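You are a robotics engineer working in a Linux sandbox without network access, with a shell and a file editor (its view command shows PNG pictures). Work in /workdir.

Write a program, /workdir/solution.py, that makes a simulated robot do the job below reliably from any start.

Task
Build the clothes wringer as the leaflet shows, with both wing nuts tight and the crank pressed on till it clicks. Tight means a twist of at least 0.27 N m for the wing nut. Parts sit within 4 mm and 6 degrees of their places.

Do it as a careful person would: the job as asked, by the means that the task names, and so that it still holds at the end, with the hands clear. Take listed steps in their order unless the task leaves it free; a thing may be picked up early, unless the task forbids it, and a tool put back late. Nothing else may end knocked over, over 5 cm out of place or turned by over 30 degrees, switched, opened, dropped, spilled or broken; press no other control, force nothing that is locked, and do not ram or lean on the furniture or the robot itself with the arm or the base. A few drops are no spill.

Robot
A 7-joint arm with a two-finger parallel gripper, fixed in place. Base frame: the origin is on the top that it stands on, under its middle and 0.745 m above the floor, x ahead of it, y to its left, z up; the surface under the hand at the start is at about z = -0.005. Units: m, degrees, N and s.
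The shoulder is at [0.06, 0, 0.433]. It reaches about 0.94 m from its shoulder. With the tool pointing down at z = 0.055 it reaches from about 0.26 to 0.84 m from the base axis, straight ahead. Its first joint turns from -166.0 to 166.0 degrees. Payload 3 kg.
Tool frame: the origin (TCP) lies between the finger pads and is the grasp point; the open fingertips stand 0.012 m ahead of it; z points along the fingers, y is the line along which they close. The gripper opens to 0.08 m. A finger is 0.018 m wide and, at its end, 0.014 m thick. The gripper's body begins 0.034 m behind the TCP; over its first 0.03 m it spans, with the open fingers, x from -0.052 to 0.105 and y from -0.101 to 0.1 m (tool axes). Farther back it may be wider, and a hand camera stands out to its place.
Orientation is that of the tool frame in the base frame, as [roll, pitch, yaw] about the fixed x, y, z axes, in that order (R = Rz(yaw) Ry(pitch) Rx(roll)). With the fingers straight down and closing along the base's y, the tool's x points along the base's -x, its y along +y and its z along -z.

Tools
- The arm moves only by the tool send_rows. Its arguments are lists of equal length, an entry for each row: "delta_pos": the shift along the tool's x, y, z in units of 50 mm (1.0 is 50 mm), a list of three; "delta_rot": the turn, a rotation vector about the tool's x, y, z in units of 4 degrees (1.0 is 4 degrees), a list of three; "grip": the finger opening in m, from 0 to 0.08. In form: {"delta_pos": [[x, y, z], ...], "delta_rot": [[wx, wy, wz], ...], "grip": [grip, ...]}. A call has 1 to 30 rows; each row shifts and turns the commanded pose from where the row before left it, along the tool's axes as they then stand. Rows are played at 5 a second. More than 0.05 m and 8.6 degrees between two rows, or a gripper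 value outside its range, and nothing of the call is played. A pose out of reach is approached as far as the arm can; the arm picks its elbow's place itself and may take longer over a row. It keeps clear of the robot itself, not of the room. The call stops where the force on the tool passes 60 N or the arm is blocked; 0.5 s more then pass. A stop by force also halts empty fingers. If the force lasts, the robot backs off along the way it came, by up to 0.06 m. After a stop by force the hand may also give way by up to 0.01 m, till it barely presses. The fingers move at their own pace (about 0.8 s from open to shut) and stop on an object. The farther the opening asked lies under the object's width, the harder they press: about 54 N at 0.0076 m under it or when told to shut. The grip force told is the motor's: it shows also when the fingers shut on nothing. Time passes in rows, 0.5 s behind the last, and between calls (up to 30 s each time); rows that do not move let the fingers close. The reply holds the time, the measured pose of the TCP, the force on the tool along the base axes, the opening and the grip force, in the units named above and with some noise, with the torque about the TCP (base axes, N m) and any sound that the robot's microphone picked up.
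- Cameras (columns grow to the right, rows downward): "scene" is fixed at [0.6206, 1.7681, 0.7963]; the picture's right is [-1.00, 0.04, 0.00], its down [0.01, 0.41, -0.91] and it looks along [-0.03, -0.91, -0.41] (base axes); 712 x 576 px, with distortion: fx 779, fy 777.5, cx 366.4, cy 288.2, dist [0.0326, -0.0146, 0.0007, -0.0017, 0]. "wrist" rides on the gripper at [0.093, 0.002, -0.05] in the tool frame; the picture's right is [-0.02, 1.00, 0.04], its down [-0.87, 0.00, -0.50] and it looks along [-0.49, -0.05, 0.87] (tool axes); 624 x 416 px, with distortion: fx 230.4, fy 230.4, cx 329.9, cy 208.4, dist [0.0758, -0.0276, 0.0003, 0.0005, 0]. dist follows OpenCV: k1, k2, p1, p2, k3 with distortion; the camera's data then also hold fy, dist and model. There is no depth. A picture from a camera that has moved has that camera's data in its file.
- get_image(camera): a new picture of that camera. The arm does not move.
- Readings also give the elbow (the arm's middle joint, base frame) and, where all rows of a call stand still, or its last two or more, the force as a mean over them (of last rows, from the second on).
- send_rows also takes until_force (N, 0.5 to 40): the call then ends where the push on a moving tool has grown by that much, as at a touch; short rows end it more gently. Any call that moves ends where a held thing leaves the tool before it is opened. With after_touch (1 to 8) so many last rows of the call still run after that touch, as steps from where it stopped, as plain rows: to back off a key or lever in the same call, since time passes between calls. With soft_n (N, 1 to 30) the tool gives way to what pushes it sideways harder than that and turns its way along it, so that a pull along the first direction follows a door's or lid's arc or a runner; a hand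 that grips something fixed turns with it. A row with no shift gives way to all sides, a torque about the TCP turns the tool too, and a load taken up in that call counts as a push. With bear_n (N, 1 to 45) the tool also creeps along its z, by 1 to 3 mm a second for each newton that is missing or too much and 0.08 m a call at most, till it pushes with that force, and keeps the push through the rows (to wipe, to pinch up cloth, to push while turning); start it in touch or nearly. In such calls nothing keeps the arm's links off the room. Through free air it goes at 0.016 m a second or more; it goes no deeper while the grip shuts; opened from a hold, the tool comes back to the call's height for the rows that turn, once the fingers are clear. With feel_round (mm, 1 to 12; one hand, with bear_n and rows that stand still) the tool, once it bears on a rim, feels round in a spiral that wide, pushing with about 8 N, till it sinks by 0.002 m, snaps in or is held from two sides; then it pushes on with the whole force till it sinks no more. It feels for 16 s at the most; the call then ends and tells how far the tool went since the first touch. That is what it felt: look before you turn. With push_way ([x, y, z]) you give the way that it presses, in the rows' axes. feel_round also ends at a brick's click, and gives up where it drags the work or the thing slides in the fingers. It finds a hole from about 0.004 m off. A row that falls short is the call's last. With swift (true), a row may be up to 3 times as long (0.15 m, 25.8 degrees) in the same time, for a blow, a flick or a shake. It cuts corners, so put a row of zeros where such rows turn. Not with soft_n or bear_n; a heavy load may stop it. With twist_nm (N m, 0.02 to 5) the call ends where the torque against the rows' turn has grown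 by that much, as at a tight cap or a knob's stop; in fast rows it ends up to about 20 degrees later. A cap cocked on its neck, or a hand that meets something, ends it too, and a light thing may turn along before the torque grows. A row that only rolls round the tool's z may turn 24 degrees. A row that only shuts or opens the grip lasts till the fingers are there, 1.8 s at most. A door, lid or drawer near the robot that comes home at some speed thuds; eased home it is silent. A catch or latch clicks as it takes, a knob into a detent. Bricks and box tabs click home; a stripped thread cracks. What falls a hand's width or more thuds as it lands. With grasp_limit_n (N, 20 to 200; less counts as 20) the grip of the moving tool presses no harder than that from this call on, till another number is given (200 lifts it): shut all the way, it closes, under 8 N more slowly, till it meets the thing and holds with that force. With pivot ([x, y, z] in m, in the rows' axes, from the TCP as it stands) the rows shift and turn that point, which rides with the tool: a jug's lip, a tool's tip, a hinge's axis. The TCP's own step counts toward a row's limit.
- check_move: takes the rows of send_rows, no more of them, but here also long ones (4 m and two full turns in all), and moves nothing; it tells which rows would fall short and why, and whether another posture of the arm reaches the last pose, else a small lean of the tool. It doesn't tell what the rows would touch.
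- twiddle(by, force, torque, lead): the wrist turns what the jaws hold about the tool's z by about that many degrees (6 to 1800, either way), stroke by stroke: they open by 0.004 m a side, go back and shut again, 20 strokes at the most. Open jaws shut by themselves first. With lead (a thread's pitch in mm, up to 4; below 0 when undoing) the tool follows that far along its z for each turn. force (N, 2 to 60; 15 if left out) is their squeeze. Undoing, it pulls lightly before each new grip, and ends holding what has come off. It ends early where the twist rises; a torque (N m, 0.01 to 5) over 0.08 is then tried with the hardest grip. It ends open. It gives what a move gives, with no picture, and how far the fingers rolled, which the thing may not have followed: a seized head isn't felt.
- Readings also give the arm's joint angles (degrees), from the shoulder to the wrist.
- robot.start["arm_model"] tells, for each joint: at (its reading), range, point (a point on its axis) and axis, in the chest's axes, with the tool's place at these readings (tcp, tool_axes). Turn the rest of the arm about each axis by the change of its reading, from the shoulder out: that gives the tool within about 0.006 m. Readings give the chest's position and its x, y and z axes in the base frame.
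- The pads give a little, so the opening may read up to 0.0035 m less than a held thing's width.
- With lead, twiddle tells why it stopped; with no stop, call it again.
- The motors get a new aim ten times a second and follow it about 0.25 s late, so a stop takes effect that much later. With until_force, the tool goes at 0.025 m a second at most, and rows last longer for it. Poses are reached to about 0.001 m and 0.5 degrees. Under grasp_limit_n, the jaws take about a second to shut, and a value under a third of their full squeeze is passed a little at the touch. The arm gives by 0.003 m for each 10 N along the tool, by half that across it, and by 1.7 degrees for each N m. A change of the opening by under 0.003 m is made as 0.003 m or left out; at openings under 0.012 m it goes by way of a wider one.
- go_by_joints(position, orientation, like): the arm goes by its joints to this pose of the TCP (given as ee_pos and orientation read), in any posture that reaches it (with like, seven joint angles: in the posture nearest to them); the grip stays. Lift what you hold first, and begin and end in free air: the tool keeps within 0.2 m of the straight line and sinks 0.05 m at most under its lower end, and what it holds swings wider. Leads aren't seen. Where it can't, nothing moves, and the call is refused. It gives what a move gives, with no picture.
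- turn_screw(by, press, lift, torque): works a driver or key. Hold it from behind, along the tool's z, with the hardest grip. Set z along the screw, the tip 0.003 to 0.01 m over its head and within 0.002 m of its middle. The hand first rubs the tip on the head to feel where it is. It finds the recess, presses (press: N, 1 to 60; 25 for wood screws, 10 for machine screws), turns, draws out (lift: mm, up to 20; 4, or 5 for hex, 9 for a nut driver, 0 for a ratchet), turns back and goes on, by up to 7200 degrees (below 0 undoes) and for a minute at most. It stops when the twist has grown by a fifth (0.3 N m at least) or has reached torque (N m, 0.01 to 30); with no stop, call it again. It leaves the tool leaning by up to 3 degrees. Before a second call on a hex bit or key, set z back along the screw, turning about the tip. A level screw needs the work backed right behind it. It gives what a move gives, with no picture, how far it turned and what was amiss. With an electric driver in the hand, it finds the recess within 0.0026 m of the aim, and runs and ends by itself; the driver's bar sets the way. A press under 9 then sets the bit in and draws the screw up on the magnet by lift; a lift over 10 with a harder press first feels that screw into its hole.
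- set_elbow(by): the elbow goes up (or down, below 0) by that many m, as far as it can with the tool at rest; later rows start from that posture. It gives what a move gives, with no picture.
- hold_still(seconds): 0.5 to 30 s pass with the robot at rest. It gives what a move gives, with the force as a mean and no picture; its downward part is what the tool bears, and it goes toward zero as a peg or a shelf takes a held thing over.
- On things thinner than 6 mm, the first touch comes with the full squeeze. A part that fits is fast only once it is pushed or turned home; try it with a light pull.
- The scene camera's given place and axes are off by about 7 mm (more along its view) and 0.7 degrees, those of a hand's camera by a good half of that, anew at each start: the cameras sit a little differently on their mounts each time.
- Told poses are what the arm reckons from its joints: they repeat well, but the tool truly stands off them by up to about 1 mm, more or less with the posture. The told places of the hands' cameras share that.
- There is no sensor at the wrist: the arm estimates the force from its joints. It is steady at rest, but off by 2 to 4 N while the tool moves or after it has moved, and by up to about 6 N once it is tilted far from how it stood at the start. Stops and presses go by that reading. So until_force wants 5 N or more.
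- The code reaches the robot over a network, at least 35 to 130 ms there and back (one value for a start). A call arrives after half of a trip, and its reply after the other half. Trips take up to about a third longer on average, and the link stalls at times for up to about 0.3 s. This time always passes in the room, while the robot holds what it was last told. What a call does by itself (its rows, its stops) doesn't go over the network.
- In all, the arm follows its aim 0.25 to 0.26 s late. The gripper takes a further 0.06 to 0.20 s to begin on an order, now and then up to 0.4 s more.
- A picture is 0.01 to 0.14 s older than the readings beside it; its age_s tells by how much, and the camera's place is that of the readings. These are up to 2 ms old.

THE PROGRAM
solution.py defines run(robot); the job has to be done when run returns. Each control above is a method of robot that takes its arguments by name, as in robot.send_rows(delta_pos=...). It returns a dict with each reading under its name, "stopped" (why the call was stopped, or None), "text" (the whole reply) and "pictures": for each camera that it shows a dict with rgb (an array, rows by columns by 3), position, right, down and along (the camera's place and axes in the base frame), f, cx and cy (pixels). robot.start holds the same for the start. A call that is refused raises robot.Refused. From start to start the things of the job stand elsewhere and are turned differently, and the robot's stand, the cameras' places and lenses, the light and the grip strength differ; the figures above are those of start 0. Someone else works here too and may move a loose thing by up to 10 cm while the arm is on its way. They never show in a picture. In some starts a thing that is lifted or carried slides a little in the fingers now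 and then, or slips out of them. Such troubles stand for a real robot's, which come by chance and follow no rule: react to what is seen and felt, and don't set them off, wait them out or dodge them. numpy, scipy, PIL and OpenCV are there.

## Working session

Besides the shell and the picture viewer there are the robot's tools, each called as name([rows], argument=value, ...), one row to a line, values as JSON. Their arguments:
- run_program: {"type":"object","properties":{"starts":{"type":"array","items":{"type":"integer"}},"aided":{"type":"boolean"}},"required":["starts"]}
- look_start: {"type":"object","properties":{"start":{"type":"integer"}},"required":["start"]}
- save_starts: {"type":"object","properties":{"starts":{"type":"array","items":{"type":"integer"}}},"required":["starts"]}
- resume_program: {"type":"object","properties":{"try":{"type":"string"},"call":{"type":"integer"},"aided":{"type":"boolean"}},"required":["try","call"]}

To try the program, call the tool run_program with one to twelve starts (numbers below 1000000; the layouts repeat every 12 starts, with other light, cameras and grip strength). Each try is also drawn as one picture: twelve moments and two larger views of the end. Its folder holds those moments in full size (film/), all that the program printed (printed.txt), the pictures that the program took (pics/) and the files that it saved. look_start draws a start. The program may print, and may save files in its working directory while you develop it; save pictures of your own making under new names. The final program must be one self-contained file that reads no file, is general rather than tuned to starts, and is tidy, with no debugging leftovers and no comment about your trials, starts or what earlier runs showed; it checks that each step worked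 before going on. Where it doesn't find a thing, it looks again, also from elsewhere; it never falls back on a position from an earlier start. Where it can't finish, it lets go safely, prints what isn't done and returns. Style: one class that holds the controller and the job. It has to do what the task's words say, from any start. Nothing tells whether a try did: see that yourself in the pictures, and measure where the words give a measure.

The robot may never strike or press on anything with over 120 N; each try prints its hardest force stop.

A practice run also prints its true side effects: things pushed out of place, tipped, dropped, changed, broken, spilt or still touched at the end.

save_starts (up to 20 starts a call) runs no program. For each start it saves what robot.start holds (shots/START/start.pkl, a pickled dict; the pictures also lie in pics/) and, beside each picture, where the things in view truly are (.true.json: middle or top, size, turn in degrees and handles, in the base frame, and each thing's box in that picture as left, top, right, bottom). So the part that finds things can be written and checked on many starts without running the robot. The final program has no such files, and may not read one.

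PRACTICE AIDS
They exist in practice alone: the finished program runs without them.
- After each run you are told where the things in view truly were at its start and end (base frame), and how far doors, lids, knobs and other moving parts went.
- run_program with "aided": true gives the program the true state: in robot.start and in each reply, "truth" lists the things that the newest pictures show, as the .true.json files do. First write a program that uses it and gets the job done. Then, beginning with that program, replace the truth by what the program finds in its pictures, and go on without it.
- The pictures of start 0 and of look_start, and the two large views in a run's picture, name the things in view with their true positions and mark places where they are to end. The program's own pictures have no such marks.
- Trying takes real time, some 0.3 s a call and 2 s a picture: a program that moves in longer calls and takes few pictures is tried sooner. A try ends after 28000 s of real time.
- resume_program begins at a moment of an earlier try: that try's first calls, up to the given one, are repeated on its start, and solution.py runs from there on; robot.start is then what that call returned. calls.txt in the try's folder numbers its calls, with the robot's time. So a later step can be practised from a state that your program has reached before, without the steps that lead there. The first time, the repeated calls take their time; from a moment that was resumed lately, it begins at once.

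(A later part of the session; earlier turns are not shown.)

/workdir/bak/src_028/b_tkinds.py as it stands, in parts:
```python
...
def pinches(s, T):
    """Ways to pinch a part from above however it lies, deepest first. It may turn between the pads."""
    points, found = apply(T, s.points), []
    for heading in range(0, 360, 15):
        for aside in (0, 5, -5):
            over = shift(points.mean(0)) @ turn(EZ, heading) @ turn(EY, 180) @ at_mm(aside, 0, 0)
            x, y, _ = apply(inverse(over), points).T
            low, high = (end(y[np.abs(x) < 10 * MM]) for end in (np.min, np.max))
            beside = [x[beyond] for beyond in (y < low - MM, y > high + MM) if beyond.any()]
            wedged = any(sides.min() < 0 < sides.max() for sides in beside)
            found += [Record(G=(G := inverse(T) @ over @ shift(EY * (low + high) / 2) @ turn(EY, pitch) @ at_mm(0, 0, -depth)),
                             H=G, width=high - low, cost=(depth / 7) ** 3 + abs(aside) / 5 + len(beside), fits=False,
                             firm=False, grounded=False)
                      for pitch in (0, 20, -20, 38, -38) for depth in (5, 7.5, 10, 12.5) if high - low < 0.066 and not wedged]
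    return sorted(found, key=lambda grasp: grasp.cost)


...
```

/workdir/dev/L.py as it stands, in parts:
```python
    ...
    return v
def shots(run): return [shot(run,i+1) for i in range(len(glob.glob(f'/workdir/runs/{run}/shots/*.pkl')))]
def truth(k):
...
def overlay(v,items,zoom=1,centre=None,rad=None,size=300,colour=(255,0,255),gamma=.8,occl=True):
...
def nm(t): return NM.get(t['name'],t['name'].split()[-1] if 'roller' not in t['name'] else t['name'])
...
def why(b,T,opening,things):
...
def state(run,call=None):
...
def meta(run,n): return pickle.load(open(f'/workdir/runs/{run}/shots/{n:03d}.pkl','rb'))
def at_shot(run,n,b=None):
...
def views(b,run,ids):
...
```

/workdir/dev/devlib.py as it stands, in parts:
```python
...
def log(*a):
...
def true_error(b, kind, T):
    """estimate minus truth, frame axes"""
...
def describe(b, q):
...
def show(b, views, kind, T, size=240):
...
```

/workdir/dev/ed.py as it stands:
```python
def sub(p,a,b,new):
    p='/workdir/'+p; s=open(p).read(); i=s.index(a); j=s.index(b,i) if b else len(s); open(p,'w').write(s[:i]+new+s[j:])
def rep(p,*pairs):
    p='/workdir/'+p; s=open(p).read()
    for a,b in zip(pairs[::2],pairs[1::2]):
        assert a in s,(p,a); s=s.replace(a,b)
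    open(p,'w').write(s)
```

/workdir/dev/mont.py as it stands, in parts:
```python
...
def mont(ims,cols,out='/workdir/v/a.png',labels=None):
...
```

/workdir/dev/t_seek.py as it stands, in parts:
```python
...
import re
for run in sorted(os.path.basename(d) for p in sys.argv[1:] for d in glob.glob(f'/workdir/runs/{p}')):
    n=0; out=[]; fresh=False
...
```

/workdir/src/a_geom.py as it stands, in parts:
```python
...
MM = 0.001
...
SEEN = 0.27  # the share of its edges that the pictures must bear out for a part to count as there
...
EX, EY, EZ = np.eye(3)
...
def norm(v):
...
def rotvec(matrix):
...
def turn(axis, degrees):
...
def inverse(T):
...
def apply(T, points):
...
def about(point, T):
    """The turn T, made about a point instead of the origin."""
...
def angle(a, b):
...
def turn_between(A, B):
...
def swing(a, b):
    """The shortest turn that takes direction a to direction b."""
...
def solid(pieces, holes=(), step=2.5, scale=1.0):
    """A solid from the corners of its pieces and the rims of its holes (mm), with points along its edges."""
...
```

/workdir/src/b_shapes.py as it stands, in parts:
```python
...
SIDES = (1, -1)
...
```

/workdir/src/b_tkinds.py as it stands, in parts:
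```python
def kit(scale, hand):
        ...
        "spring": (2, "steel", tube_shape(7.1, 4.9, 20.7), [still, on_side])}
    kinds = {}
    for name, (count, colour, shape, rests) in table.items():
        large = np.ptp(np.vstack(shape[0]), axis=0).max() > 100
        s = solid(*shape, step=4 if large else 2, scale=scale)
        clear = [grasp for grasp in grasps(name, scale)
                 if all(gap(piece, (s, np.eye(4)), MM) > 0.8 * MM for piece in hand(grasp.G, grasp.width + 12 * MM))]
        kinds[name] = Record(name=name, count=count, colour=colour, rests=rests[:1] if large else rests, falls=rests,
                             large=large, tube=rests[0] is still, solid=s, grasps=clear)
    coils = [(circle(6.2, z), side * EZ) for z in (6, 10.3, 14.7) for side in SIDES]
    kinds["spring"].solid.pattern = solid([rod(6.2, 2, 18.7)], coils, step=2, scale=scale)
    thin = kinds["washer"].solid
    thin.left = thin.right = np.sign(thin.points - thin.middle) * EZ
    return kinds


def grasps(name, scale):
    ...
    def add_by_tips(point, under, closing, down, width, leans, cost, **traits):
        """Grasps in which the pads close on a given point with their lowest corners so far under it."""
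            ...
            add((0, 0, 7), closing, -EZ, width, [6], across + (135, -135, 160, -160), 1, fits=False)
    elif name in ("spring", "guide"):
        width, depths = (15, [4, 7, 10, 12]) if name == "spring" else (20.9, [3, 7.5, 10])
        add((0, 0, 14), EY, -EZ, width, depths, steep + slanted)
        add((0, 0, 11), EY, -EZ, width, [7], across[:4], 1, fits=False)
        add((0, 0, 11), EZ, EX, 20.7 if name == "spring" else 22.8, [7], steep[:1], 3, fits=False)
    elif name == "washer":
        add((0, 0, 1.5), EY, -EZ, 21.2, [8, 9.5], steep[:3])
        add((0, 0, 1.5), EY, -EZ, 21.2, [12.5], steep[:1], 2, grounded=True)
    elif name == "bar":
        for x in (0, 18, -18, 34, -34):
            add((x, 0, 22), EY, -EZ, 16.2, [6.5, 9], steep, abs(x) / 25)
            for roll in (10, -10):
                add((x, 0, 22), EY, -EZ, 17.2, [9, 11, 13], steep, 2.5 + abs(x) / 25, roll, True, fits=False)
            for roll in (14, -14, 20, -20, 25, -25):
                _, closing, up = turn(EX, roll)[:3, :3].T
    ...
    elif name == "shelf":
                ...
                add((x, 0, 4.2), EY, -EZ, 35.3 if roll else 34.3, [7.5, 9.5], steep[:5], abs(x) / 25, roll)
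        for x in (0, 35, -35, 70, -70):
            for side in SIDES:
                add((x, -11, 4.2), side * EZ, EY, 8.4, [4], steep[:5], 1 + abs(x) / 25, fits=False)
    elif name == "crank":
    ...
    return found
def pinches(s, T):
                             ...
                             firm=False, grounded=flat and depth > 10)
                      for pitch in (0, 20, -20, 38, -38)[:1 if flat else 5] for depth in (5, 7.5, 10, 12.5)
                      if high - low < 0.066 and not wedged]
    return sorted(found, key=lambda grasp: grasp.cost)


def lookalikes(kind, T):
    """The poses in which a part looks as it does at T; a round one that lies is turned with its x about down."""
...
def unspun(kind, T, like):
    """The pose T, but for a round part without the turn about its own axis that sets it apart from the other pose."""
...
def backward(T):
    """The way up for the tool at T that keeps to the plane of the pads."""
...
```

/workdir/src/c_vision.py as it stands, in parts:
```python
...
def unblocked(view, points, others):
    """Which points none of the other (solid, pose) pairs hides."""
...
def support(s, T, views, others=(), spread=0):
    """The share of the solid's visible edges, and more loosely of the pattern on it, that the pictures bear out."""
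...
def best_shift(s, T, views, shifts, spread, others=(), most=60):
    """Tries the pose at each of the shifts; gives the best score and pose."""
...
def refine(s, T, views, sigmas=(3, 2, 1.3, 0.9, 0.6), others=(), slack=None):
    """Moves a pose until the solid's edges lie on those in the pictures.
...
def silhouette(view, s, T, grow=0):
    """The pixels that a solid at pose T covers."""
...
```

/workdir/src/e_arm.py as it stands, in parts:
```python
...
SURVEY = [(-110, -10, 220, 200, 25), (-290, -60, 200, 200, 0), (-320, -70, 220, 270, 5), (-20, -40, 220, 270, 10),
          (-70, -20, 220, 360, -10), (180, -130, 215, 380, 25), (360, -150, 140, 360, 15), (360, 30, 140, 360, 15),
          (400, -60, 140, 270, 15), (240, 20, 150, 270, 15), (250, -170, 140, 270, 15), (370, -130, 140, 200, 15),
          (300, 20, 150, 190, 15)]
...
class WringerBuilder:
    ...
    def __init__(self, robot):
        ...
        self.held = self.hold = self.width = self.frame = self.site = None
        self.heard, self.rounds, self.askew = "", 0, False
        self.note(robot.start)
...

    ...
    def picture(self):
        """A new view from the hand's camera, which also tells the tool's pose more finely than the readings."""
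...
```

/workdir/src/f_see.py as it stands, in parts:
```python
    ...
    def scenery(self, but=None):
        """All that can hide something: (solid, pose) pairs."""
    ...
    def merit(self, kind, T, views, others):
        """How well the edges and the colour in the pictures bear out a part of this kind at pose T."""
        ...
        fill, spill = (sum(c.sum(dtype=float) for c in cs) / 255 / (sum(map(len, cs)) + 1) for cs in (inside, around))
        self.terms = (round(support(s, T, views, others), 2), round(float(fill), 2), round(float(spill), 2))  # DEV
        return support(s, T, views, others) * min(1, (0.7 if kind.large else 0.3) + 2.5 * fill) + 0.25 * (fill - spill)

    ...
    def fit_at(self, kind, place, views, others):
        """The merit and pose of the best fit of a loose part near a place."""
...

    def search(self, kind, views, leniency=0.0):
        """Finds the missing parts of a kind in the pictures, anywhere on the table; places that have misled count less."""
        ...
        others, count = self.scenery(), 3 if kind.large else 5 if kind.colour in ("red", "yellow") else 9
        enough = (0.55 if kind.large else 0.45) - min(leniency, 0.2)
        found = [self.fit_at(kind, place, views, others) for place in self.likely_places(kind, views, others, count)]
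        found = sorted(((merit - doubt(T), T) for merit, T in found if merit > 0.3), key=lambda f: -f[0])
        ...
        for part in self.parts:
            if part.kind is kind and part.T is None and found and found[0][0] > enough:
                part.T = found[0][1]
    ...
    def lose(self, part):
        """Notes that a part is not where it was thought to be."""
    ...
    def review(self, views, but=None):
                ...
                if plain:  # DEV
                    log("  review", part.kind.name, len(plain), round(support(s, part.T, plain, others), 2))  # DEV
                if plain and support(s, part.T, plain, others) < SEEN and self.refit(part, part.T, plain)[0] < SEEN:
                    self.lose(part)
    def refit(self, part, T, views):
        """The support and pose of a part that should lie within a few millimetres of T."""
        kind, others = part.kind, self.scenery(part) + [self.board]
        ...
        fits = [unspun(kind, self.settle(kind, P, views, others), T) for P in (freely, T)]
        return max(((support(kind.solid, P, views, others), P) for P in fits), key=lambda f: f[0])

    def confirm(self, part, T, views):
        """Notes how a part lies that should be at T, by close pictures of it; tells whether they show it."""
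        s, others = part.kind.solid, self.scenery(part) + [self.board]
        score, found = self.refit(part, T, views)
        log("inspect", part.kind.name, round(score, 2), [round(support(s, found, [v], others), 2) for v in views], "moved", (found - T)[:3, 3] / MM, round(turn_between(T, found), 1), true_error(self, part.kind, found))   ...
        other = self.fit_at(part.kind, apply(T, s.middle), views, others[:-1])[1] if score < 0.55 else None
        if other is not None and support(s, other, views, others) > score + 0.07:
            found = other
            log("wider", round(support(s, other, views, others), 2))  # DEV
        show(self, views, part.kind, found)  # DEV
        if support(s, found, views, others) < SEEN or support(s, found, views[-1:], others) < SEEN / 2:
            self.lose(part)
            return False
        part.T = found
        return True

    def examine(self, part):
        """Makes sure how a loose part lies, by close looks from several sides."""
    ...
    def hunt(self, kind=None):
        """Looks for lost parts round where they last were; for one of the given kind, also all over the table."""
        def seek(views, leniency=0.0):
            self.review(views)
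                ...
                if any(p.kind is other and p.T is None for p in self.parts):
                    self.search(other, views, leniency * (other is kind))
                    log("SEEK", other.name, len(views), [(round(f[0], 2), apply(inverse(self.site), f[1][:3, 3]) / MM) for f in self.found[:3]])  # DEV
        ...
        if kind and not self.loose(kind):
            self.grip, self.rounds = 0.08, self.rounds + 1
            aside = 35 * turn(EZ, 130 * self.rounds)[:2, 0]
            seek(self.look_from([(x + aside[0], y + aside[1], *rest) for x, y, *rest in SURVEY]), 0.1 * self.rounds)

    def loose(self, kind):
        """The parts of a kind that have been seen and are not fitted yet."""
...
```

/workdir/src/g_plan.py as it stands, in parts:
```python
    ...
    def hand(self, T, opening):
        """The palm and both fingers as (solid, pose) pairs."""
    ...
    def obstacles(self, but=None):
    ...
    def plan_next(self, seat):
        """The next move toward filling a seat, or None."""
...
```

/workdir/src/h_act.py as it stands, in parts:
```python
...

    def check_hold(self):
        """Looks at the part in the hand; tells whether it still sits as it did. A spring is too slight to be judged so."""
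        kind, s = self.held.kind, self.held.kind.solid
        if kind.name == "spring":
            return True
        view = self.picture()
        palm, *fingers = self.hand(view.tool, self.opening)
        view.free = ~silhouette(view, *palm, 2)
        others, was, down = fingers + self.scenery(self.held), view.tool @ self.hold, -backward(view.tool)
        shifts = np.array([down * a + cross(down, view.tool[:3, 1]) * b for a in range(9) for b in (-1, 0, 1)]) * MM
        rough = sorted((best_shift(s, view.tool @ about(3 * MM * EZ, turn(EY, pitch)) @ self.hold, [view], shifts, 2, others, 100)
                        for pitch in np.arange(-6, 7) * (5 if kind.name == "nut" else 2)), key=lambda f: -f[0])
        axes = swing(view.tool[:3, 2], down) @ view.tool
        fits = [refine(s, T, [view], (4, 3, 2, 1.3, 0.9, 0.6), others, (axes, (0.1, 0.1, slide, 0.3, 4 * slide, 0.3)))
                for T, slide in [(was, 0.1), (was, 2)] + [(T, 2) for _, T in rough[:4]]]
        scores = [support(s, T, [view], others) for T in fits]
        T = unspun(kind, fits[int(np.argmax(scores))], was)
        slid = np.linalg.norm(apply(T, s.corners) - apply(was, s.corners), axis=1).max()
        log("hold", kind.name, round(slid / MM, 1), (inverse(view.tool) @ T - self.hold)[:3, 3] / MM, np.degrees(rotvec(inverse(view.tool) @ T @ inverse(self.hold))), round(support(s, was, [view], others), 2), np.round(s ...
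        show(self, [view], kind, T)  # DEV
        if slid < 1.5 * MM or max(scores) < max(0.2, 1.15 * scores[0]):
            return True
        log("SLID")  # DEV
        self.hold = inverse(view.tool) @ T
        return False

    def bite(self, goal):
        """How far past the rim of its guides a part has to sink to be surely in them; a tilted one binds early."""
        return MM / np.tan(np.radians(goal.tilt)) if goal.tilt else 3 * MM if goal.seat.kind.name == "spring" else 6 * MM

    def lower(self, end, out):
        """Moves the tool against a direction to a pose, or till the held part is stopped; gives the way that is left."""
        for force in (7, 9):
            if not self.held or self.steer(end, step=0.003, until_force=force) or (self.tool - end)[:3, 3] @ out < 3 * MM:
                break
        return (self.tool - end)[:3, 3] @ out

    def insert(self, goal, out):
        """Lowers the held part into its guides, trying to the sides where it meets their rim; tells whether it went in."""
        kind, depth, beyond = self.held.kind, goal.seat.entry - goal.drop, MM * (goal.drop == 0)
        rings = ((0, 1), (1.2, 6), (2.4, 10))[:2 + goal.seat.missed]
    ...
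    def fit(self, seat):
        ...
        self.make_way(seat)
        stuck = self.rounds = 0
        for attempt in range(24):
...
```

```bash
cd /workdir/dev && cat > e1.py <<'EOF'
from L import *
ims=[]
for run,n,name,si in (('030_start26',160,'washer',11),('030_start31',143,'shelf',14),('030_start28',60,'spring',8),('030_start25',84,'bar',9),('030_start30',20,'pan',0),('025_start32',103,'shelf',14)):
    b=at_shot(run,n); k=b.kinds[name]; k.rests=k.falls; V=views(b,run,range(n-3,n+1)); b.search(k,V,.1); t=time.time()
    if not b.loose(k):
        tr=[t for t in meta(run,n)['truth'] if nm(t)==name]; print([(apply(inverse(b.frame),t['centre'])/MM,t.get('tilt')) for t in tr]); ims+=[overlay(v,[],centre=np.array(tr[0]['centre']),rad=.12,size=300) for v in V]; continue
    q=b.plan_next(b.steps[si]); print(run,round(time.time()-t),q and q.part.kind.name,q and describe(b,q),q and apply(inverse(b.frame),q.goal.T[:3,3])/MM)
    if not q:
        p=b.loose(k)[0]; print(p.T[2,:3],[f'w{g.width/MM:.0f} l{angle((T@g.G)[:3,2],-EZ):.0f} '+why(b,T@g.G,g.width+.006,b.obstacles(p)) for g in k.grasps for T in lookalikes(k,p.T) if angle((T@g.G)[:3,2],-EZ)<50][::3]); ims+=[overlay(v,[(k.solid,p.T)],centre=p.T[:3,3],rad=.12,size=300) for v in V]
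mont(ims,4)
EOF
python e1.py
```

```text
030_start26 1 None None None
[0. 0. 1.] ['w21 l0 P:frame-9.5,F:board-2.6,F:board-2.5', 'w21 l0 F:board-2.5,F:board-2.5', 'w21 l0 P:frame-10.6,F:board-2.5,F:board-2.6', 'w21 l0 F:board-2.5,F:board-2.6', 'w21 l0 F:board-2.5,F:board-2.6', 'w21 l0 F:board-2.5,F:board-2.5', 'w21 l0 P:frame-11.7,F:board-2.6,F:board-2.5', 'w21 l0 F:board-2.6,F:board-2.5', 'w21 l8 P:frame-6.6,F:board-3.7,F:board-3.7', 'w21 l8 F:board-3.7,F:board-3.7', 'w21 l8 P:frame-6.2,F:board-3.7,F:board-3.7', 'w21 l8 F:board-3.7,F:board-3.7', 'w21 l8 F:board-3.7,F:board-3.7', 'w21 l8 F:board-3.7,F:board-3.7', 'w21 l8 P:frame-12.7,P:bar-1.8,F:board-3.7', 'w21 l8 F:board-3.7,F:board-3.7', 'w21 l8 P:frame-9.1,F:board-3.7,F:board-3.7', 'w21 l8 F:board-3.7,F:board-3.7', 'w21 l8 P:frame-10.7,P:bar-1.8,F:board-3.7', 'w21 l8 F:board-3.7,F:board-3.7', 'w21 l8 F:board-3.7,F:board-3.7', 'w21 l8 F:board-3.7,F:board-3.7', 'w21 l8 P:frame-7.4,F:board-3.7,F:board-3.7', 'w21 l8 F:board-3.7,F:board-3.7', 'w21 l0 P:frame-9.5,F:board-1.1,F:board-1.0', 'w21 l0 F:board-1.0,F:board-1.0', 'w21 l0 P:frame-10.6,F:board-1.0,F:board-1.1', 'w21 l0 F:board-1.0,F:board-1.1', 'w21 l0 F:board-1.0,F:board-1.1', 'w21 l0 F:board-1.0,F:board-1.0', 'w21 l0 P:frame-11.7,F:board-1.1,F:board-1.0', 'w21 l0 F:board-1.1,F:board-1.0', 'w21 l8 P:frame-6.2,F:board-2.2,F:board-2.2', 'w21 l8 F:board-2.2,F:board-2.2', 'w21 l8 P:frame-6.1,F:board-2.2,F:board-2.2', 'w21 l8 F:board-2.2,F:board-2.2', 'w21 l8 F:board-2.2,F:board-2.2', 'w21 l8 F:board-2.2,F:board-2.2', 'w21 l8 P:frame-12.7,P:bar-1.9,F:board-2.2', 'w21 l8 F:board-2.2,F:board-2.2', 'w21 l8 P:frame-8.6,F:board-2.2,F:board-2.2', 'w21 l8 F:board-2.2,F:board-2.2', 'w21 l8 P:frame-10.7,P:bar-1.9,F:board-2.2', 'w21 l8 F:board-2.2,F:board-2.2', 'w21 l8 F:board-2.2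,F:board-2.2', 'w21 l8 F:board-2.2,F:board-2.2', 'w21 l8 P:frame-7.3,F:board-2.2,F:board-2.2', 'w21 l8 F:board-2.2,F:board-2.2', 'w21 l0 P:frame-7.8', 'w21 l0 OK', 'w21 l0 P:frame-10.6', 'w21 l0 OK', 'w21 l0 OK', 'w21 l0 OK', 'w21 l0 P:frame-11.7', 'w21 l0 OK']
030_start31 1 None None None
[ 0.   -0.01  1.  ] ['w34 l15 P:frame-24.2,P:pan-8.0,P:top roller-16.3', 'w34 l15 P:frame-18.1,F:board-8.1', 'w34 l22 P:frame-24.0,P:pan-11.4,P:top roller-16.0', 'w34 l21 P:frame-7.0,F:table0.2,F:board-8.9', 'w34 l17 P:frame-19.8,P:pan-8.5,P:top roller-16.3', 'w34 l15 P:frame-13.7,F:board-6.1', 'w34 l22 P:frame-13.5,P:pan-10.5,P:top roller-19.7', 'w34 l15 P:frame-24.2,P:pan-8.0,P:top roller-16.3', 'w34 l15 P:frame-16.5,F:board-8.1', 'w34 l22 P:frame-13.7,P:pan-11.6,P:top roller-20.5', 'w34 l13 P:frame-17.0,F:board-5.2', 'w34 l17 P:frame-21.2,P:pan-7.7,P:top roller-17.4', 'w34 l21 P:frame-6.5,F:board-7.1', 'w34 l22 P:frame-23.8,P:pan-10.2,P:top roller-15.0', 'w33 l8 P:frame-16.4,P:top roller0.8,P:bar-6.9', 'w33 l8 P:frame-16.4,P:top roller-1.2,P:bar-6.9', 'w33 l16 P:frame-13.8,P:top roller-0.3,P:bar-8.5', 'w33 l1 P:frame-23.4,P:top roller-1.5,P:bar-7.5', 'w33 l8 P:frame-18.8,P:top roller0.1,P:bar-8.1', 'w33 l16 P:frame-13.3,P:top roller-2.3,P:bar-8.5', 'w34 l15 P:frame-19.7,P:pan-8.6,P:top roller-16.3', 'w34 l15 P:frame-0.3,F:board-8.1', 'w34 l22 P:frame-20.7,P:pan-6.8,P:top roller-7.5', 'w34 l21 P:frame-19.0,F:table0.2,F:board-9.0', 'w34 l17 P:frame-20.9,P:pan-6.2,P:top roller-15.6', 'w34 l15 P:frame-16.6,F:board-6.2', 'w34 l22 P:frame-23.9,P:pan-10.7,P:top roller-19.6', 'w34 l15 P:frame-12.0,P:pan-7.9,P:top roller-16.2', 'w34 l15 P:frame-12.7,F:board-8.0', 'w34 l22 P:pan-11.7,P:top roller-20.6,P:bar-7.3', 'w34 l13 P:frame-3.4,F:board-5.2', 'w34 l17 P:frame-2.5,P:pan-7.5,P:top roller-17.3',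 'w34 l21 F:board-7.0', 'w34 l22 P:frame-22.8,P:pan-10.2,P:top roller-17.9', 'w33 l8 P:frame-6.1,P:top roller1.4,P:bar-6.4', 'w33 l8 P:frame-22.5,P:top roller-1.7,P:bar-7.5', 'w33 l16 P:frame-23.8,P:top roller0.2,P:bar-7.9', 'w33 l1 P:frame-10.4,P:top roller-2.1,P:bar-8.1', 'w33 l8 P:frame-17.3,P:top roller0.7,P:bar-7.5', 'w33 l16 P:top roller-2.8,P:bar-9.0,P:drive roller-1.9', 'w34 l15 P:frame-12.0,P:pan-7.9,P:top roller-16.2', 'w34 l15 P:frame-13.0,F:board-8.0', 'w34 l22 P:frame-22.9,P:pan-12.2,P:top roller-19.1', 'w34 l21 F:table0.3,F:board-8.9', 'w34 l17 P:frame-23.6,P:pan-8.0,P:top roller-17.6', 'w34 l15 F:board-6.1', 'w34 l22 P:pan-10.4,P:top roller-20.2,P:bar-9.3', 'w34 l15 P:frame-19.7,P:pan-8.6,P:top roller-16.3', 'w34 l15 P:frame-0.2,F:board-8.1', 'w34 l22 P:frame-24.0,P:pan-11.7,P:top roller-20.5', 'w34 l13 P:frame-8.5,F:board-5.2', 'w34 l17 P:frame-19.3,P:pan-7.8,P:top roller-17.5', 'w34 l21 P:frame-17.0,F:board-7.1', 'w34 l22 P:frame-21.2,P:pan-5.5,P:top roller-6.6', 'w33 l8 P:frame-22.5,P:top roller0.3,P:bar-7.5', 'w33 l8 P:frame-8.1,P:top roller-0.6,P:bar-6.4', 'w33 l16 P:top roller-0.9,P:bar-9.0,P:drive roller0.1', 'w33 l1 P:frame-8.1,P:top roller-1.0,P:bar-6.9', 'w33 l8 P:frame-2.5,P:top roller-0.4,P:bar-8.6', 'w33 l16 P:frame-23.6,P:top roller-1.7,P:bar-7.9', 'w34 l15 P:frame-20.7,P:pan-5.9,P:top roller-16.3', 'w34 l15 F:board-8.1', 'w34 l22 P:frame-9.7,P:top roller-5.3,P:bar-6.9', 'w34 l21 P:frame-12.9,F:table0.2,F:board-9.0', 'w34 l17 P:frame-20.7,P:pan1.5,P:top roller-5.9', 'w34 l15 P:frame-2.8,F:board-6.2', 'w34 l22 P:frame-18.0,P:pan-10.8,P:top roller-19.7', 'w34 l15 P:pan-7.8,P:top roller-16.6,P:bar-6.0', 'w34 l15 P:frame2.1,F:board-8.0,F:rests-6.2', 'w34 l22 P:pan-11.7,P:top roller-20.7,P:bar-7.4', 'w34 l13 F:board-5.1,F:rests-6.6', 'w34 l17 P:pan-7.6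,P:top roller-17.3,P:bar-9.8', 'w34 l21 F:board-7.0,F:rests-6.9', 'w34 l22 P:frame-21.8,P:pan-10.1,P:top roller-19.5', 'w33 l8 P:frame-6.1,P:bar-5.9,P:fork1.1', 'w33 l8 P:frame-7.4,P:top roller-2.2,P:bar-8.0', 'w33 l16 P:frame-15.1,P:top roller0.7,P:bar-7.5', 'w33 l1 P:top roller-2.5,P:bar-8.5,P:drive roller-1.9', 'w33 l8 P:frame-6.2,P:top roller1.1,P:bar-7.0', 'w33 l16 P:top roller-3.3,P:bar-9.4,P:drive roller-2.4', 'w34 l15 P:pan-7.8,P:top roller-16.6,P:bar-6.0', 'w34 l15 P:frame2.1,F:board-8.0,F:rests-6.2', 'w34 l22 P:frame-21.0,P:pan-12.1,P:top roller-20.5', 'w34 l21 F:table0.3,F:board-8.9,F:rests-6.7', 'w34 l17 P:frame-10.6,P:pan-8.0,P:top roller-17.5', 'w34 l15 F:board-6.1,F:rests-6.9', 'w34 l22 P:pan-10.3,P:top roller-20.5,P:bar-9.4', 'w34 l15 P:frame-20.7,P:pan-5.9,P:top roller-16.3', 'w34 l15 F:board-8.1', 'w34 l22 P:frame-17.1,P:pan-11.8,P:top roller-20.6', 'w34 l13 F:board-5.3', 'w34 l17 P:frame-22.5,P:pan-8.5,P:top roller-17.6', 'w34 l21 P:frame-12.6,F:board-7.1', 'w34 l22 P:frame-9.5,P:top roller-5.3,P:bar-7.7', 'w33 l8 P:frame-7.4,P:top roller-0.2,P:bar-8.0', 'w33 l8 P:frame-7.7,P:bar-5.9,P:fork-0.7', 'w33 l16 P:top roller-1.4,P:bar-9.4,P:drive roller-0.4', 'w33 l1 P:frame-8.1,P:top roller-0.5,P:bar-6.5', 'w33 l8 P:top roller-0.9,P:bar-9.1,P:drive roller-0.2', 'w33 l16 P:frame-15.0,P:top roller-1.3,P:bar-7.5']
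030_start28 3 spring moves 1 cost 7.2 at [ 228.6  -116.45    7.  ] up [-0.99 -0.14 -0.  ] l20 h350 > l20 h260 drop 0 w18 G[-9.33 -1.13  9.07] PINCH [   4.63 -177.55    6.91]
030_start25 0 bar moves 1 cost 7.2 at [-195.53  -51.94   18.64] up [-0.   -0.01  1.  ] l16 h304 > l16 h0 drop 0 w16 G[-34.75   0.    27.57]  [  0.     0.   135.03]
030_start30 0 pan moves 2 cost 19.1 at [ -0.15 -24.97  69.65] up [ 0.3  -0.95 -0.09] l11 h0 > l29 h185 drop 0 w21 G[  0.42 -23.45  10.65]  [ -82.79 -169.81   23.73]
[(array([ -4.9 , -32.46,  27.02]), 122)]
```

View /workdir/v/a.png

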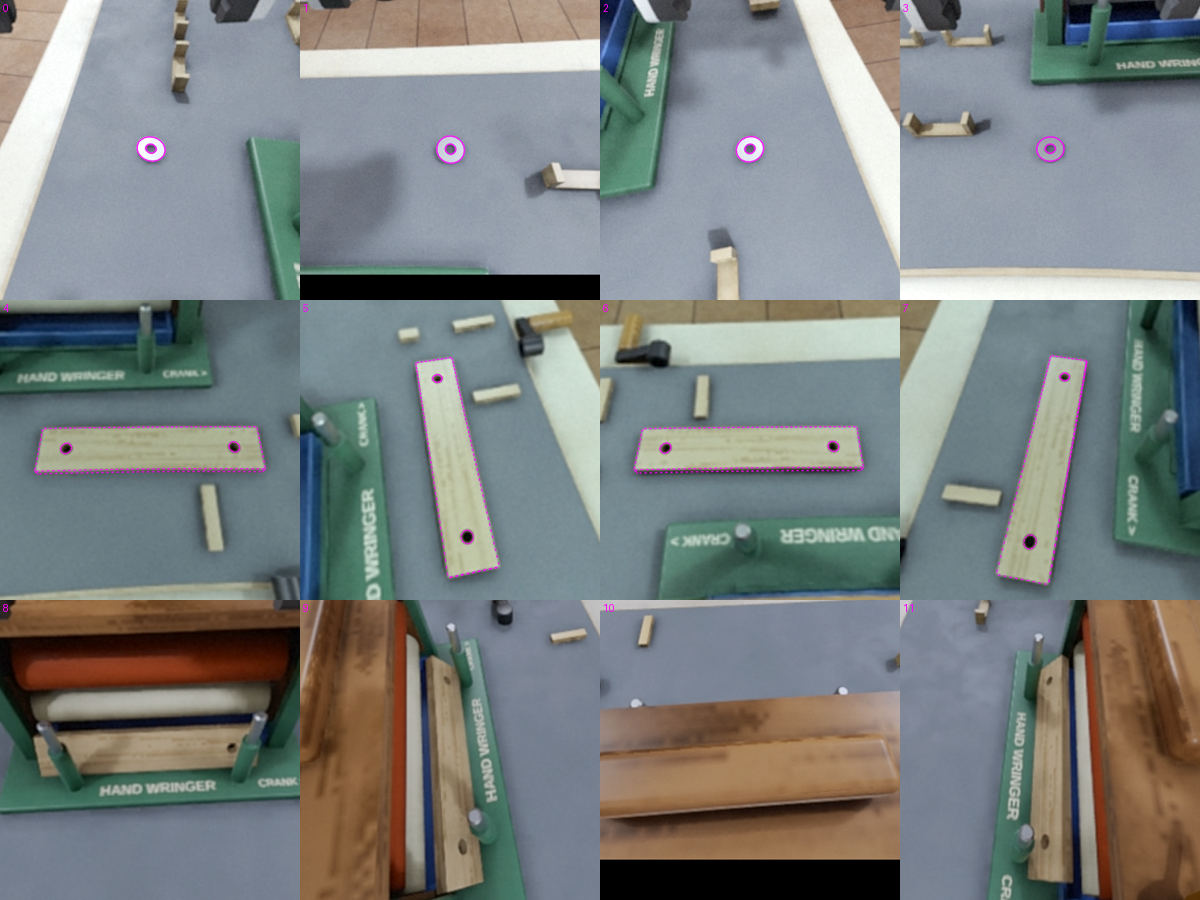

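```bash
cd /workdir && cat > dev/e2.py <<'EOF'
import sys; sys.path.insert(0,'/workdir/dev')
from ed import *
rep('src/b_tkinds.py',
'''steep[:1], 2, grounded=True)
''','''steep[:1], 2, grounded=True)
        add_by_tips(EZ * 3, 1.5, EY, -EZ, 21.2, (10, -10, 20, -20, 30, -30), 3)
''',
'''        for x in (0, 35, -35, 70, -70):
            for side in SIDES:
''','''        for x in (0, 35, -35, 58, -58, 78, -78):
            add_by_tips(np.array([x, 0, 5.7]), 4.2, EY, -EZ, 34.3, (0, 15, -15, 30, -30, 45, -45), 2 + abs(x) / 25)
            for side in SIDES:
''',
'''(0, 20, -20, 38, -38)[:1 if flat else 5] for depth in (5, 7.5, 10, 12.5)
                      if high''','''(0, 20, -20, 38, -38) for depth in (5, 7.5, 10, 12.5) if high''')
sub('src/f_see.py','    def confirm(self','    def examine','''    def confirm(self, part, T, views):
        """Notes how a part lies that should be at T, by close pictures of it; tells whether they show it."""
        kind, others = part.kind, self.scenery(part)
        score, found = self.refit(part, T, views)
        log("inspect", kind.name, round(score, 2), self.terms, "moved", (found - T)[:3, 3] / MM, round(turn_between(T, found), 1), true_error(self, kind, found))  # DEV
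        if score < 0.7:
            wider = self.fit_at(kind, apply(T, kind.solid.middle), views, others)
            log("wider", round(wider[0], 2)) if wider[0] > score + 0.08 else 0  # DEV
            score, found = wider if wider[0] > score + 0.08 else (score, found)
        show(self, views, kind, found)  # DEV
        if score < self.enough(kind) or support(kind.solid, found, views[-1:], others + [self.board]) < SEEN / 2:
            self.lose(part)
            return False
        part.T = found
        return True

''')
rep('src/f_see.py',
'''    def search(self, kind, views, leniency=0.0):''','''    def enough(self, kind):
        """The merit from which on a part counts as found; it is less after each search of the whole table."""
        return (0.55 if kind.large else 0.43) - 0.07 * min(self.rounds, 2)

    def search(self, kind, views):''',
'''        enough = (0.55 if kind.large else 0.45) - min(leniency, 0.2)
''','',
'found[0][0] > enough:','found[0][0] > self.enough(kind):',
'''        def seek(views, leniency=0.0):''','''        def seek(views):''',
'''self.search(other, views, leniency * (other is kind))''','''self.search(other, views)''',
'''for x, y, *rest in SURVEY]), 0.1 * self.rounds)''','''for x, y, *rest in SURVEY]))''',
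'''        """The support and pose of a part that should lie within a few millimetres of T."""''','''        """The merit and pose of a part that should lie within a few millimetres of T."""''',
'''        return max(((support(kind.solid, P, views, others), P) for P in fits), key=lambda f: f[0])''',
'''        return max(((self.merit(kind, P, views, others[:-1]), P) for P in fits), key=lambda f: f[0])''',
'''round(support(s, part.T, plain, others), 2))  # DEV''','''round(self.merit(part.kind, part.T, plain, others), 2))  # DEV''',
'''                if plain and support(s, part.T, plain, others) < SEEN and self.refit''','''                if plain and self.merit(part.kind, part.T, plain, others) < SEEN and self.refit''',
'''self.terms = (round(support(s, T, views, others), 2)''','''self.terms = (round(support(s, T, views, others + [self.board]), 2)''',
'''        return support(s, T, views, others) * min(1, (0.7 if kind.large else 0.3) + 2.5 * fill) + 0.25 * (fill - spill)''',
'''        edges = support(s, T, views, others + [self.board])
        return edges * min(1, (0.7 if kind.large else 0.3) + 2.5 * fill) + 0.25 * (fill - spill)''')
rep('src/f_see.py','0.07 * min(self.rounds, 2)','0.07 * min(kind.hunts, 2)',
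'''            self.grip, self.rounds = 0.08, self.rounds + 1
            aside = 35 * turn(EZ, 130 * self.rounds)[:2, 0]''','''            self.grip, kind.hunts = 0.08, kind.hunts + 1
            aside = 35 * turn(EZ, 130 * kind.hunts)[:2, 0]''',
'it is less after each search of the whole table.','it is less after each hunt for it over the whole table.')
rep('src/b_tkinds.py','solid=s, grasps=clear)','solid=s, grasps=clear, hunts=0)')
rep('src/e_arm.py','self.heard, self.rounds, self.askew = "", 0, False','self.heard, self.askew = "", False')
rep('src/h_act.py','stuck = self.rounds = 0','stuck = 0')
EOF
python dev/e2.py; cd dev; sed -i "s/b.search(k,V,.1)/k.hunts=1; b.search(k,V)/; s/^    if not q:/    if 0:/; s/,('025_start32',103,'shelf',14)//; /^mont/d" e1.py; python e1.py
```

```text
030_start26 3 washer moves 2 cost 17.4 at [-109.21 -140.77   -0.53] up [-0. -0.  1.] l10 h43 > l10 h58 drop 0 w21 G[ 2.31  0.   14.85]  [ -19.49 -179.14   -0.49]
030_start31 4 shelf moves 2 cost 26.1 at [  65.34 -121.83    0.64] up [-0.    0.01  1.  ] l15 h178 > l15 h0 drop 0 w33 G[-77.14   0.    15.29]  [ 167.42 -170.71    7.15]
030_start28 3 spring moves 1 cost 7.2 at [ 228.6  -116.45    7.  ] up [-0.99 -0.14 -0.  ] l20 h350 > l20 h260 drop 0 w18 G[-9.33 -1.13  9.07] PINCH [   4.63 -177.55    6.91]
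030_start25 0 bar moves 1 cost 7.2 at [-195.53  -51.94   18.64] up [-0.   -0.01  1.  ] l16 h304 > l16 h0 drop 0 w16 G[-34.75   0.    27.57]  [  0.     0.   135.03]
030_start30 0 pan moves 2 cost 19.1 at [ -0.15 -24.97  69.65] up [ 0.3  -0.95 -0.09] l11 h0 > l29 h185 drop 0 w21 G[  0.42 -23.45  10.65]  [ -82.79 -169.81   23.73]
```

```bash
cd /workdir && cat > dev/e2.py <<'EOF'
import sys; sys.path.insert(0,'/workdir/dev')
from ed import *
sub('src/h_act.py','    def check_hold(self):','    def bite','''    def check_hold(self):
        """Looks at the part in the hand; tells whether it still sits as it did. A spring is too slight to be judged so.

        That it has slid down must fit the picture clearly better than that it hasn't, and a slide aside better again.
        """
        kind, s = self.held.kind, self.held.kind.solid
        if kind.name == "spring":
            return True
        view = self.picture()
        palm, *fingers = self.hand(view.tool, self.opening)
        view.free = ~silhouette(view, *palm, 2)
        others, was = fingers + self.scenery(self.held), view.tool @ self.hold
        axes, to_beat, found = swing(view.tool[:3, 2], -backward(view.tool)) @ view.tool, 0.2, was
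        pitches = np.arange(-6, 7) * (5 if kind.name in ("nut", "guide") else 2)
        scores = []  # DEV
        for down, aside, slide in ((0, 0, 0.1), (8, 1, 2), (6, 9, 2)):
            shifts = np.array([[x, 0, z] for x in range(-aside, aside + 1) for z in range(down + 1)]) @ axes[:3, :3].T * MM
            rough = sorted((best_shift(s, view.tool @ about(3 * MM * EZ, turn(EY, pitch)) @ self.hold, [view], shifts, 2, others, 100)
                            for pitch in (pitches if down else [0])), key=lambda f: -f[0])
            fits = [refine(s, T, [view], (4, 3, 2, 1.3, 0.9, 0.6), others, (axes, (0.1, 0.1, slide, 0.3, 4 * slide, 0.3)))
                    for T in [was] + [T for _, T in rough[:4]]]
            score, T = max(((support(s, T, [view], others), T) for T in fits), key=lambda f: f[0])
            scores.append(score)  # DEV
            if score > to_beat:
                to_beat, found = 1.15 * score, unspun(kind, T, was)
        slid = np.linalg.norm(apply(found, s.corners) - apply(was, s.corners), axis=1).max()
        log("hold", kind.name, round(slid / MM, 1), (inverse(view.tool) @ found - self.hold)[:3, 3] / MM, np.degrees(rotvec(inverse(view.tool) @ found @ inverse(self.hold))), np.round(scores, 2).tolist(), true_error(self, kind, was), true_error(self, kind, found))  # DEV
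        show(self, [view], kind, found)  # DEV
        if slid < 1.5 * MM:
            return True
        log("SLID")  # DEV
        self.hold = inverse(view.tool) @ found
        return False

    def in_plain_view(self, T):
        """Whether the camera would see the held part with the tool at T."""
        points = apply(T @ self.hold, self.held.kind.solid.points)
        return unblocked(Record(T=T @ self.mount), points, self.scenery(self.held)).mean() > 0.8

''')
EOF
python dev/e2.py; cd dev; cat > t_hold.py <<'EOF'
from L import *
import L, collections
L.show=lambda *a:0; L.true_error=lambda *a:''; LOG=[]; L.log=lambda *a:LOG.append(a)
N=collections.Counter(); VIS=collections.defaultdict(list)
for run in sorted(os.path.basename(d) for p in sys.argv[1:] for d in glob.glob(f'/workdir/runs/{p}')):
    b=state(run); last=None; out=[]
    for n in range(1,len(glob.glob(f'/workdir/runs/{run}/shots/*'))+1):
        d=meta(run,n)
        if d['held'] and not last:
            prev=meta(run,n-1); at_shot(run,n,b); b.held=min([p for p in b.parts if p.kind.name==d['held'] and p.T is not None and not p.seat],key=lambda p:norm((p.T-prev['tool'])[:2,3]))
            v=views(b,run,[n])[0]; b.picture=lambda:v; s=b.held.kind.solid; c=apply(v.tool@b.hold,s.middle); LOG.clear()
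            VIS[d['held']].append(unblocked(Record(T=v.T),apply(v.tool@b.hold,s.points),b.scenery(b.held)).mean())
            ok=b.check_hold(); c2=apply(v.tool@b.hold,s.middle)
            t=[np.array(t['centre']) for t in d['truth'] or [] if nm(t)==d['held'] and norm(t['centre']-c)<.03]; e=[norm(t[0]-x)/MM if t else -1 for x in (c,c2)]
            if not ok or e[0]>2.5: out.append(f"{d['held'][:5]}#{n} s{LOG[0][2]:.0f} p{LOG[0][4][1]:.0f} {'/'.join(str(int(100*x)) for x in LOG[0][5])} e{e[0]:.1f}>{e[1]:.1f}")
        last=d['held']
    print(run[1:].replace('_start',':'),' | '.join(out),flush=True)
print({k:np.percentile(v,[0,25,50]).round(2).tolist() for k,v in VIS.items() if min(v)<.95})
EOF
(timeout 570 python t_hold.py '030_start2*' 025_start30 025_start24 > /tmp/a.txt 2>&1 & timeout 570 python t_hold.py '030_start3*' > /tmp/b.txt 2>&1; wait); cat /tmp/a.txt /tmp/b.txt | cut -c1-400
```

```text
25:24 guide#107 s2 p3 25/30/31 e1.1>1.7
25:30 bar#57 s20 p8 21/23/25 e1.9>4.6 | guide#109 s5 p-11 27/32/30 e0.4>2.3 | crank#124 s2 p-1 27/33/35 e0.3>1.2 | crank#128 s1 p1 45/50/50 e2.5>2.5
30:24 washe#90 s2 p-1 47/63/62 e1.4>0.5 | crank#163 s5 p4 31/37/37 e0.4>2.3
30:25 fork#27 s4 p-3 56/66/66 e1.7>0.8 | top r#42 s3 p2 42/43/43 e0.7>0.6
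30:26 fork#53 s12 p-8 33/61/61 e5.3>2.0 | fork#65 s6 p-4 38/62/61 e2.6>0.8 | top r#93 s10 p-3 26/41/41 e2.5>1.2
30:27 
30:28 
30:29 
{'guide': [0.16, 0.2, 0.44]}
30:30 
30:31 drive#43 s2 p-1 34/37/37 e1.7>1.5 | nut#131 s2 p-2 38/52/53 e-1.0>-1.0
30:32 fork#32 s4 p6 60/71/71 e1.2>0.9 | drive#43 s2 p-1 37/39/39 e1.3>1.3 | top r#48 s3 p-1 36/40/40 e1.9>1.8 | block#63 s10 p-10 12/46/46 e6.6>0.6 | guide#124 s8 p3 32/35/37 e1.0>7.3 | guide#134 s2 p-1 12/49/48 e2.9>1.3 | crank#151 s2 p2 30/37/37 e1.4>1.2
30:33 bar#76 s14 p4 31/56/56 e3.6>1.2
30:34 guide#180 s6 p-1 6/34/34 e8.3>9.6 | guide#199 s2 p-1 40/47/47 e1.7>0.7
30:35 
{'guide': [0.29, 0.68, 0.82]}
```

```bash
cd /workdir && ls && wc -l src/*.py dev/*.py && cat mk.sh final.sh && cat dev/final_run.py
```

```text
bak
dev
final.sh
mk.sh
pics
runs
shots
solution.py
src
start0
v
   191 src/a_geom.py
   127 src/b_shapes.py
   185 src/b_tkinds.py
   226 src/c_vision.py
   106 src/d_find.py
   152 src/e_arm.py
   280 src/f_see.py
   261 src/g_plan.py
   391 src/h_act.py
   106 dev/L.py
    89 dev/base.py
    54 dev/cal.py
    12 dev/d_bar.py
    21 dev/d_frame.py
    13 dev/d_hand.py
    16 dev/d_mat.py
    31 dev/d_pad.py
    64 dev/d_parts.py
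    14 dev/d_ped.py
    77 dev/devlib.py
    52 dev/dims.py
     9 dev/e1.py
    42 dev/e2.py
     7 dev/ed.py
    10 dev/final_run.py
    12 dev/ld.py
    13 dev/mont.py
    15 dev/nu.py
    16 dev/run_drop.py
    15 dev/run_main.py
    17 dev/run_x.py
    14 dev/sl.py
    17 dev/t.py
    18 dev/t_cal.py
    33 dev/t_cal2.py
    21 dev/t_conf.py
    10 dev/t_find.py
    12 dev/t_find0.py
    18 dev/t_hold.py
     6 dev/t_pan.py
    21 dev/t_plan.py
    13 dev/t_seek.py
    17 dev/t_sf.py
    17 dev/t_sl2.py
     5 dev/t_stat.py
    18 dev/t_sv.py
     8 dev/tiles.py
  2872 total
#!/bin/bash
# mk.sh [run file] [resume state]
cd /workdir; cat src/*.py dev/devlib.py dev/${1:-run_main}.py > solution.py; [ -n "$2" ] && ls /workdir/runs/$2/states/$(printf %04d $3).pkl > dev/resume.txt; python -c "import ast;ast.parse(open('solution.py').read())"
#!/bin/bash
cd /workdir; cat src/*.py dev/final_run.py | grep -v '# DEV$' > solution.py; python -c "import ast;ast.parse(open('solution.py').read())"; grep -n "log(\"\|DEV\|show(" solution.py; wc -l solution.py; awk 'length>130' solution.py | wc -l


def run(robot):
    builder = WringerBuilder(robot)
    for stage in (builder.build, builder.withdraw):
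        try:
            stage()
        except Exception as error:
            print(f"Stopped by {error!r}")
    builder.report()
```

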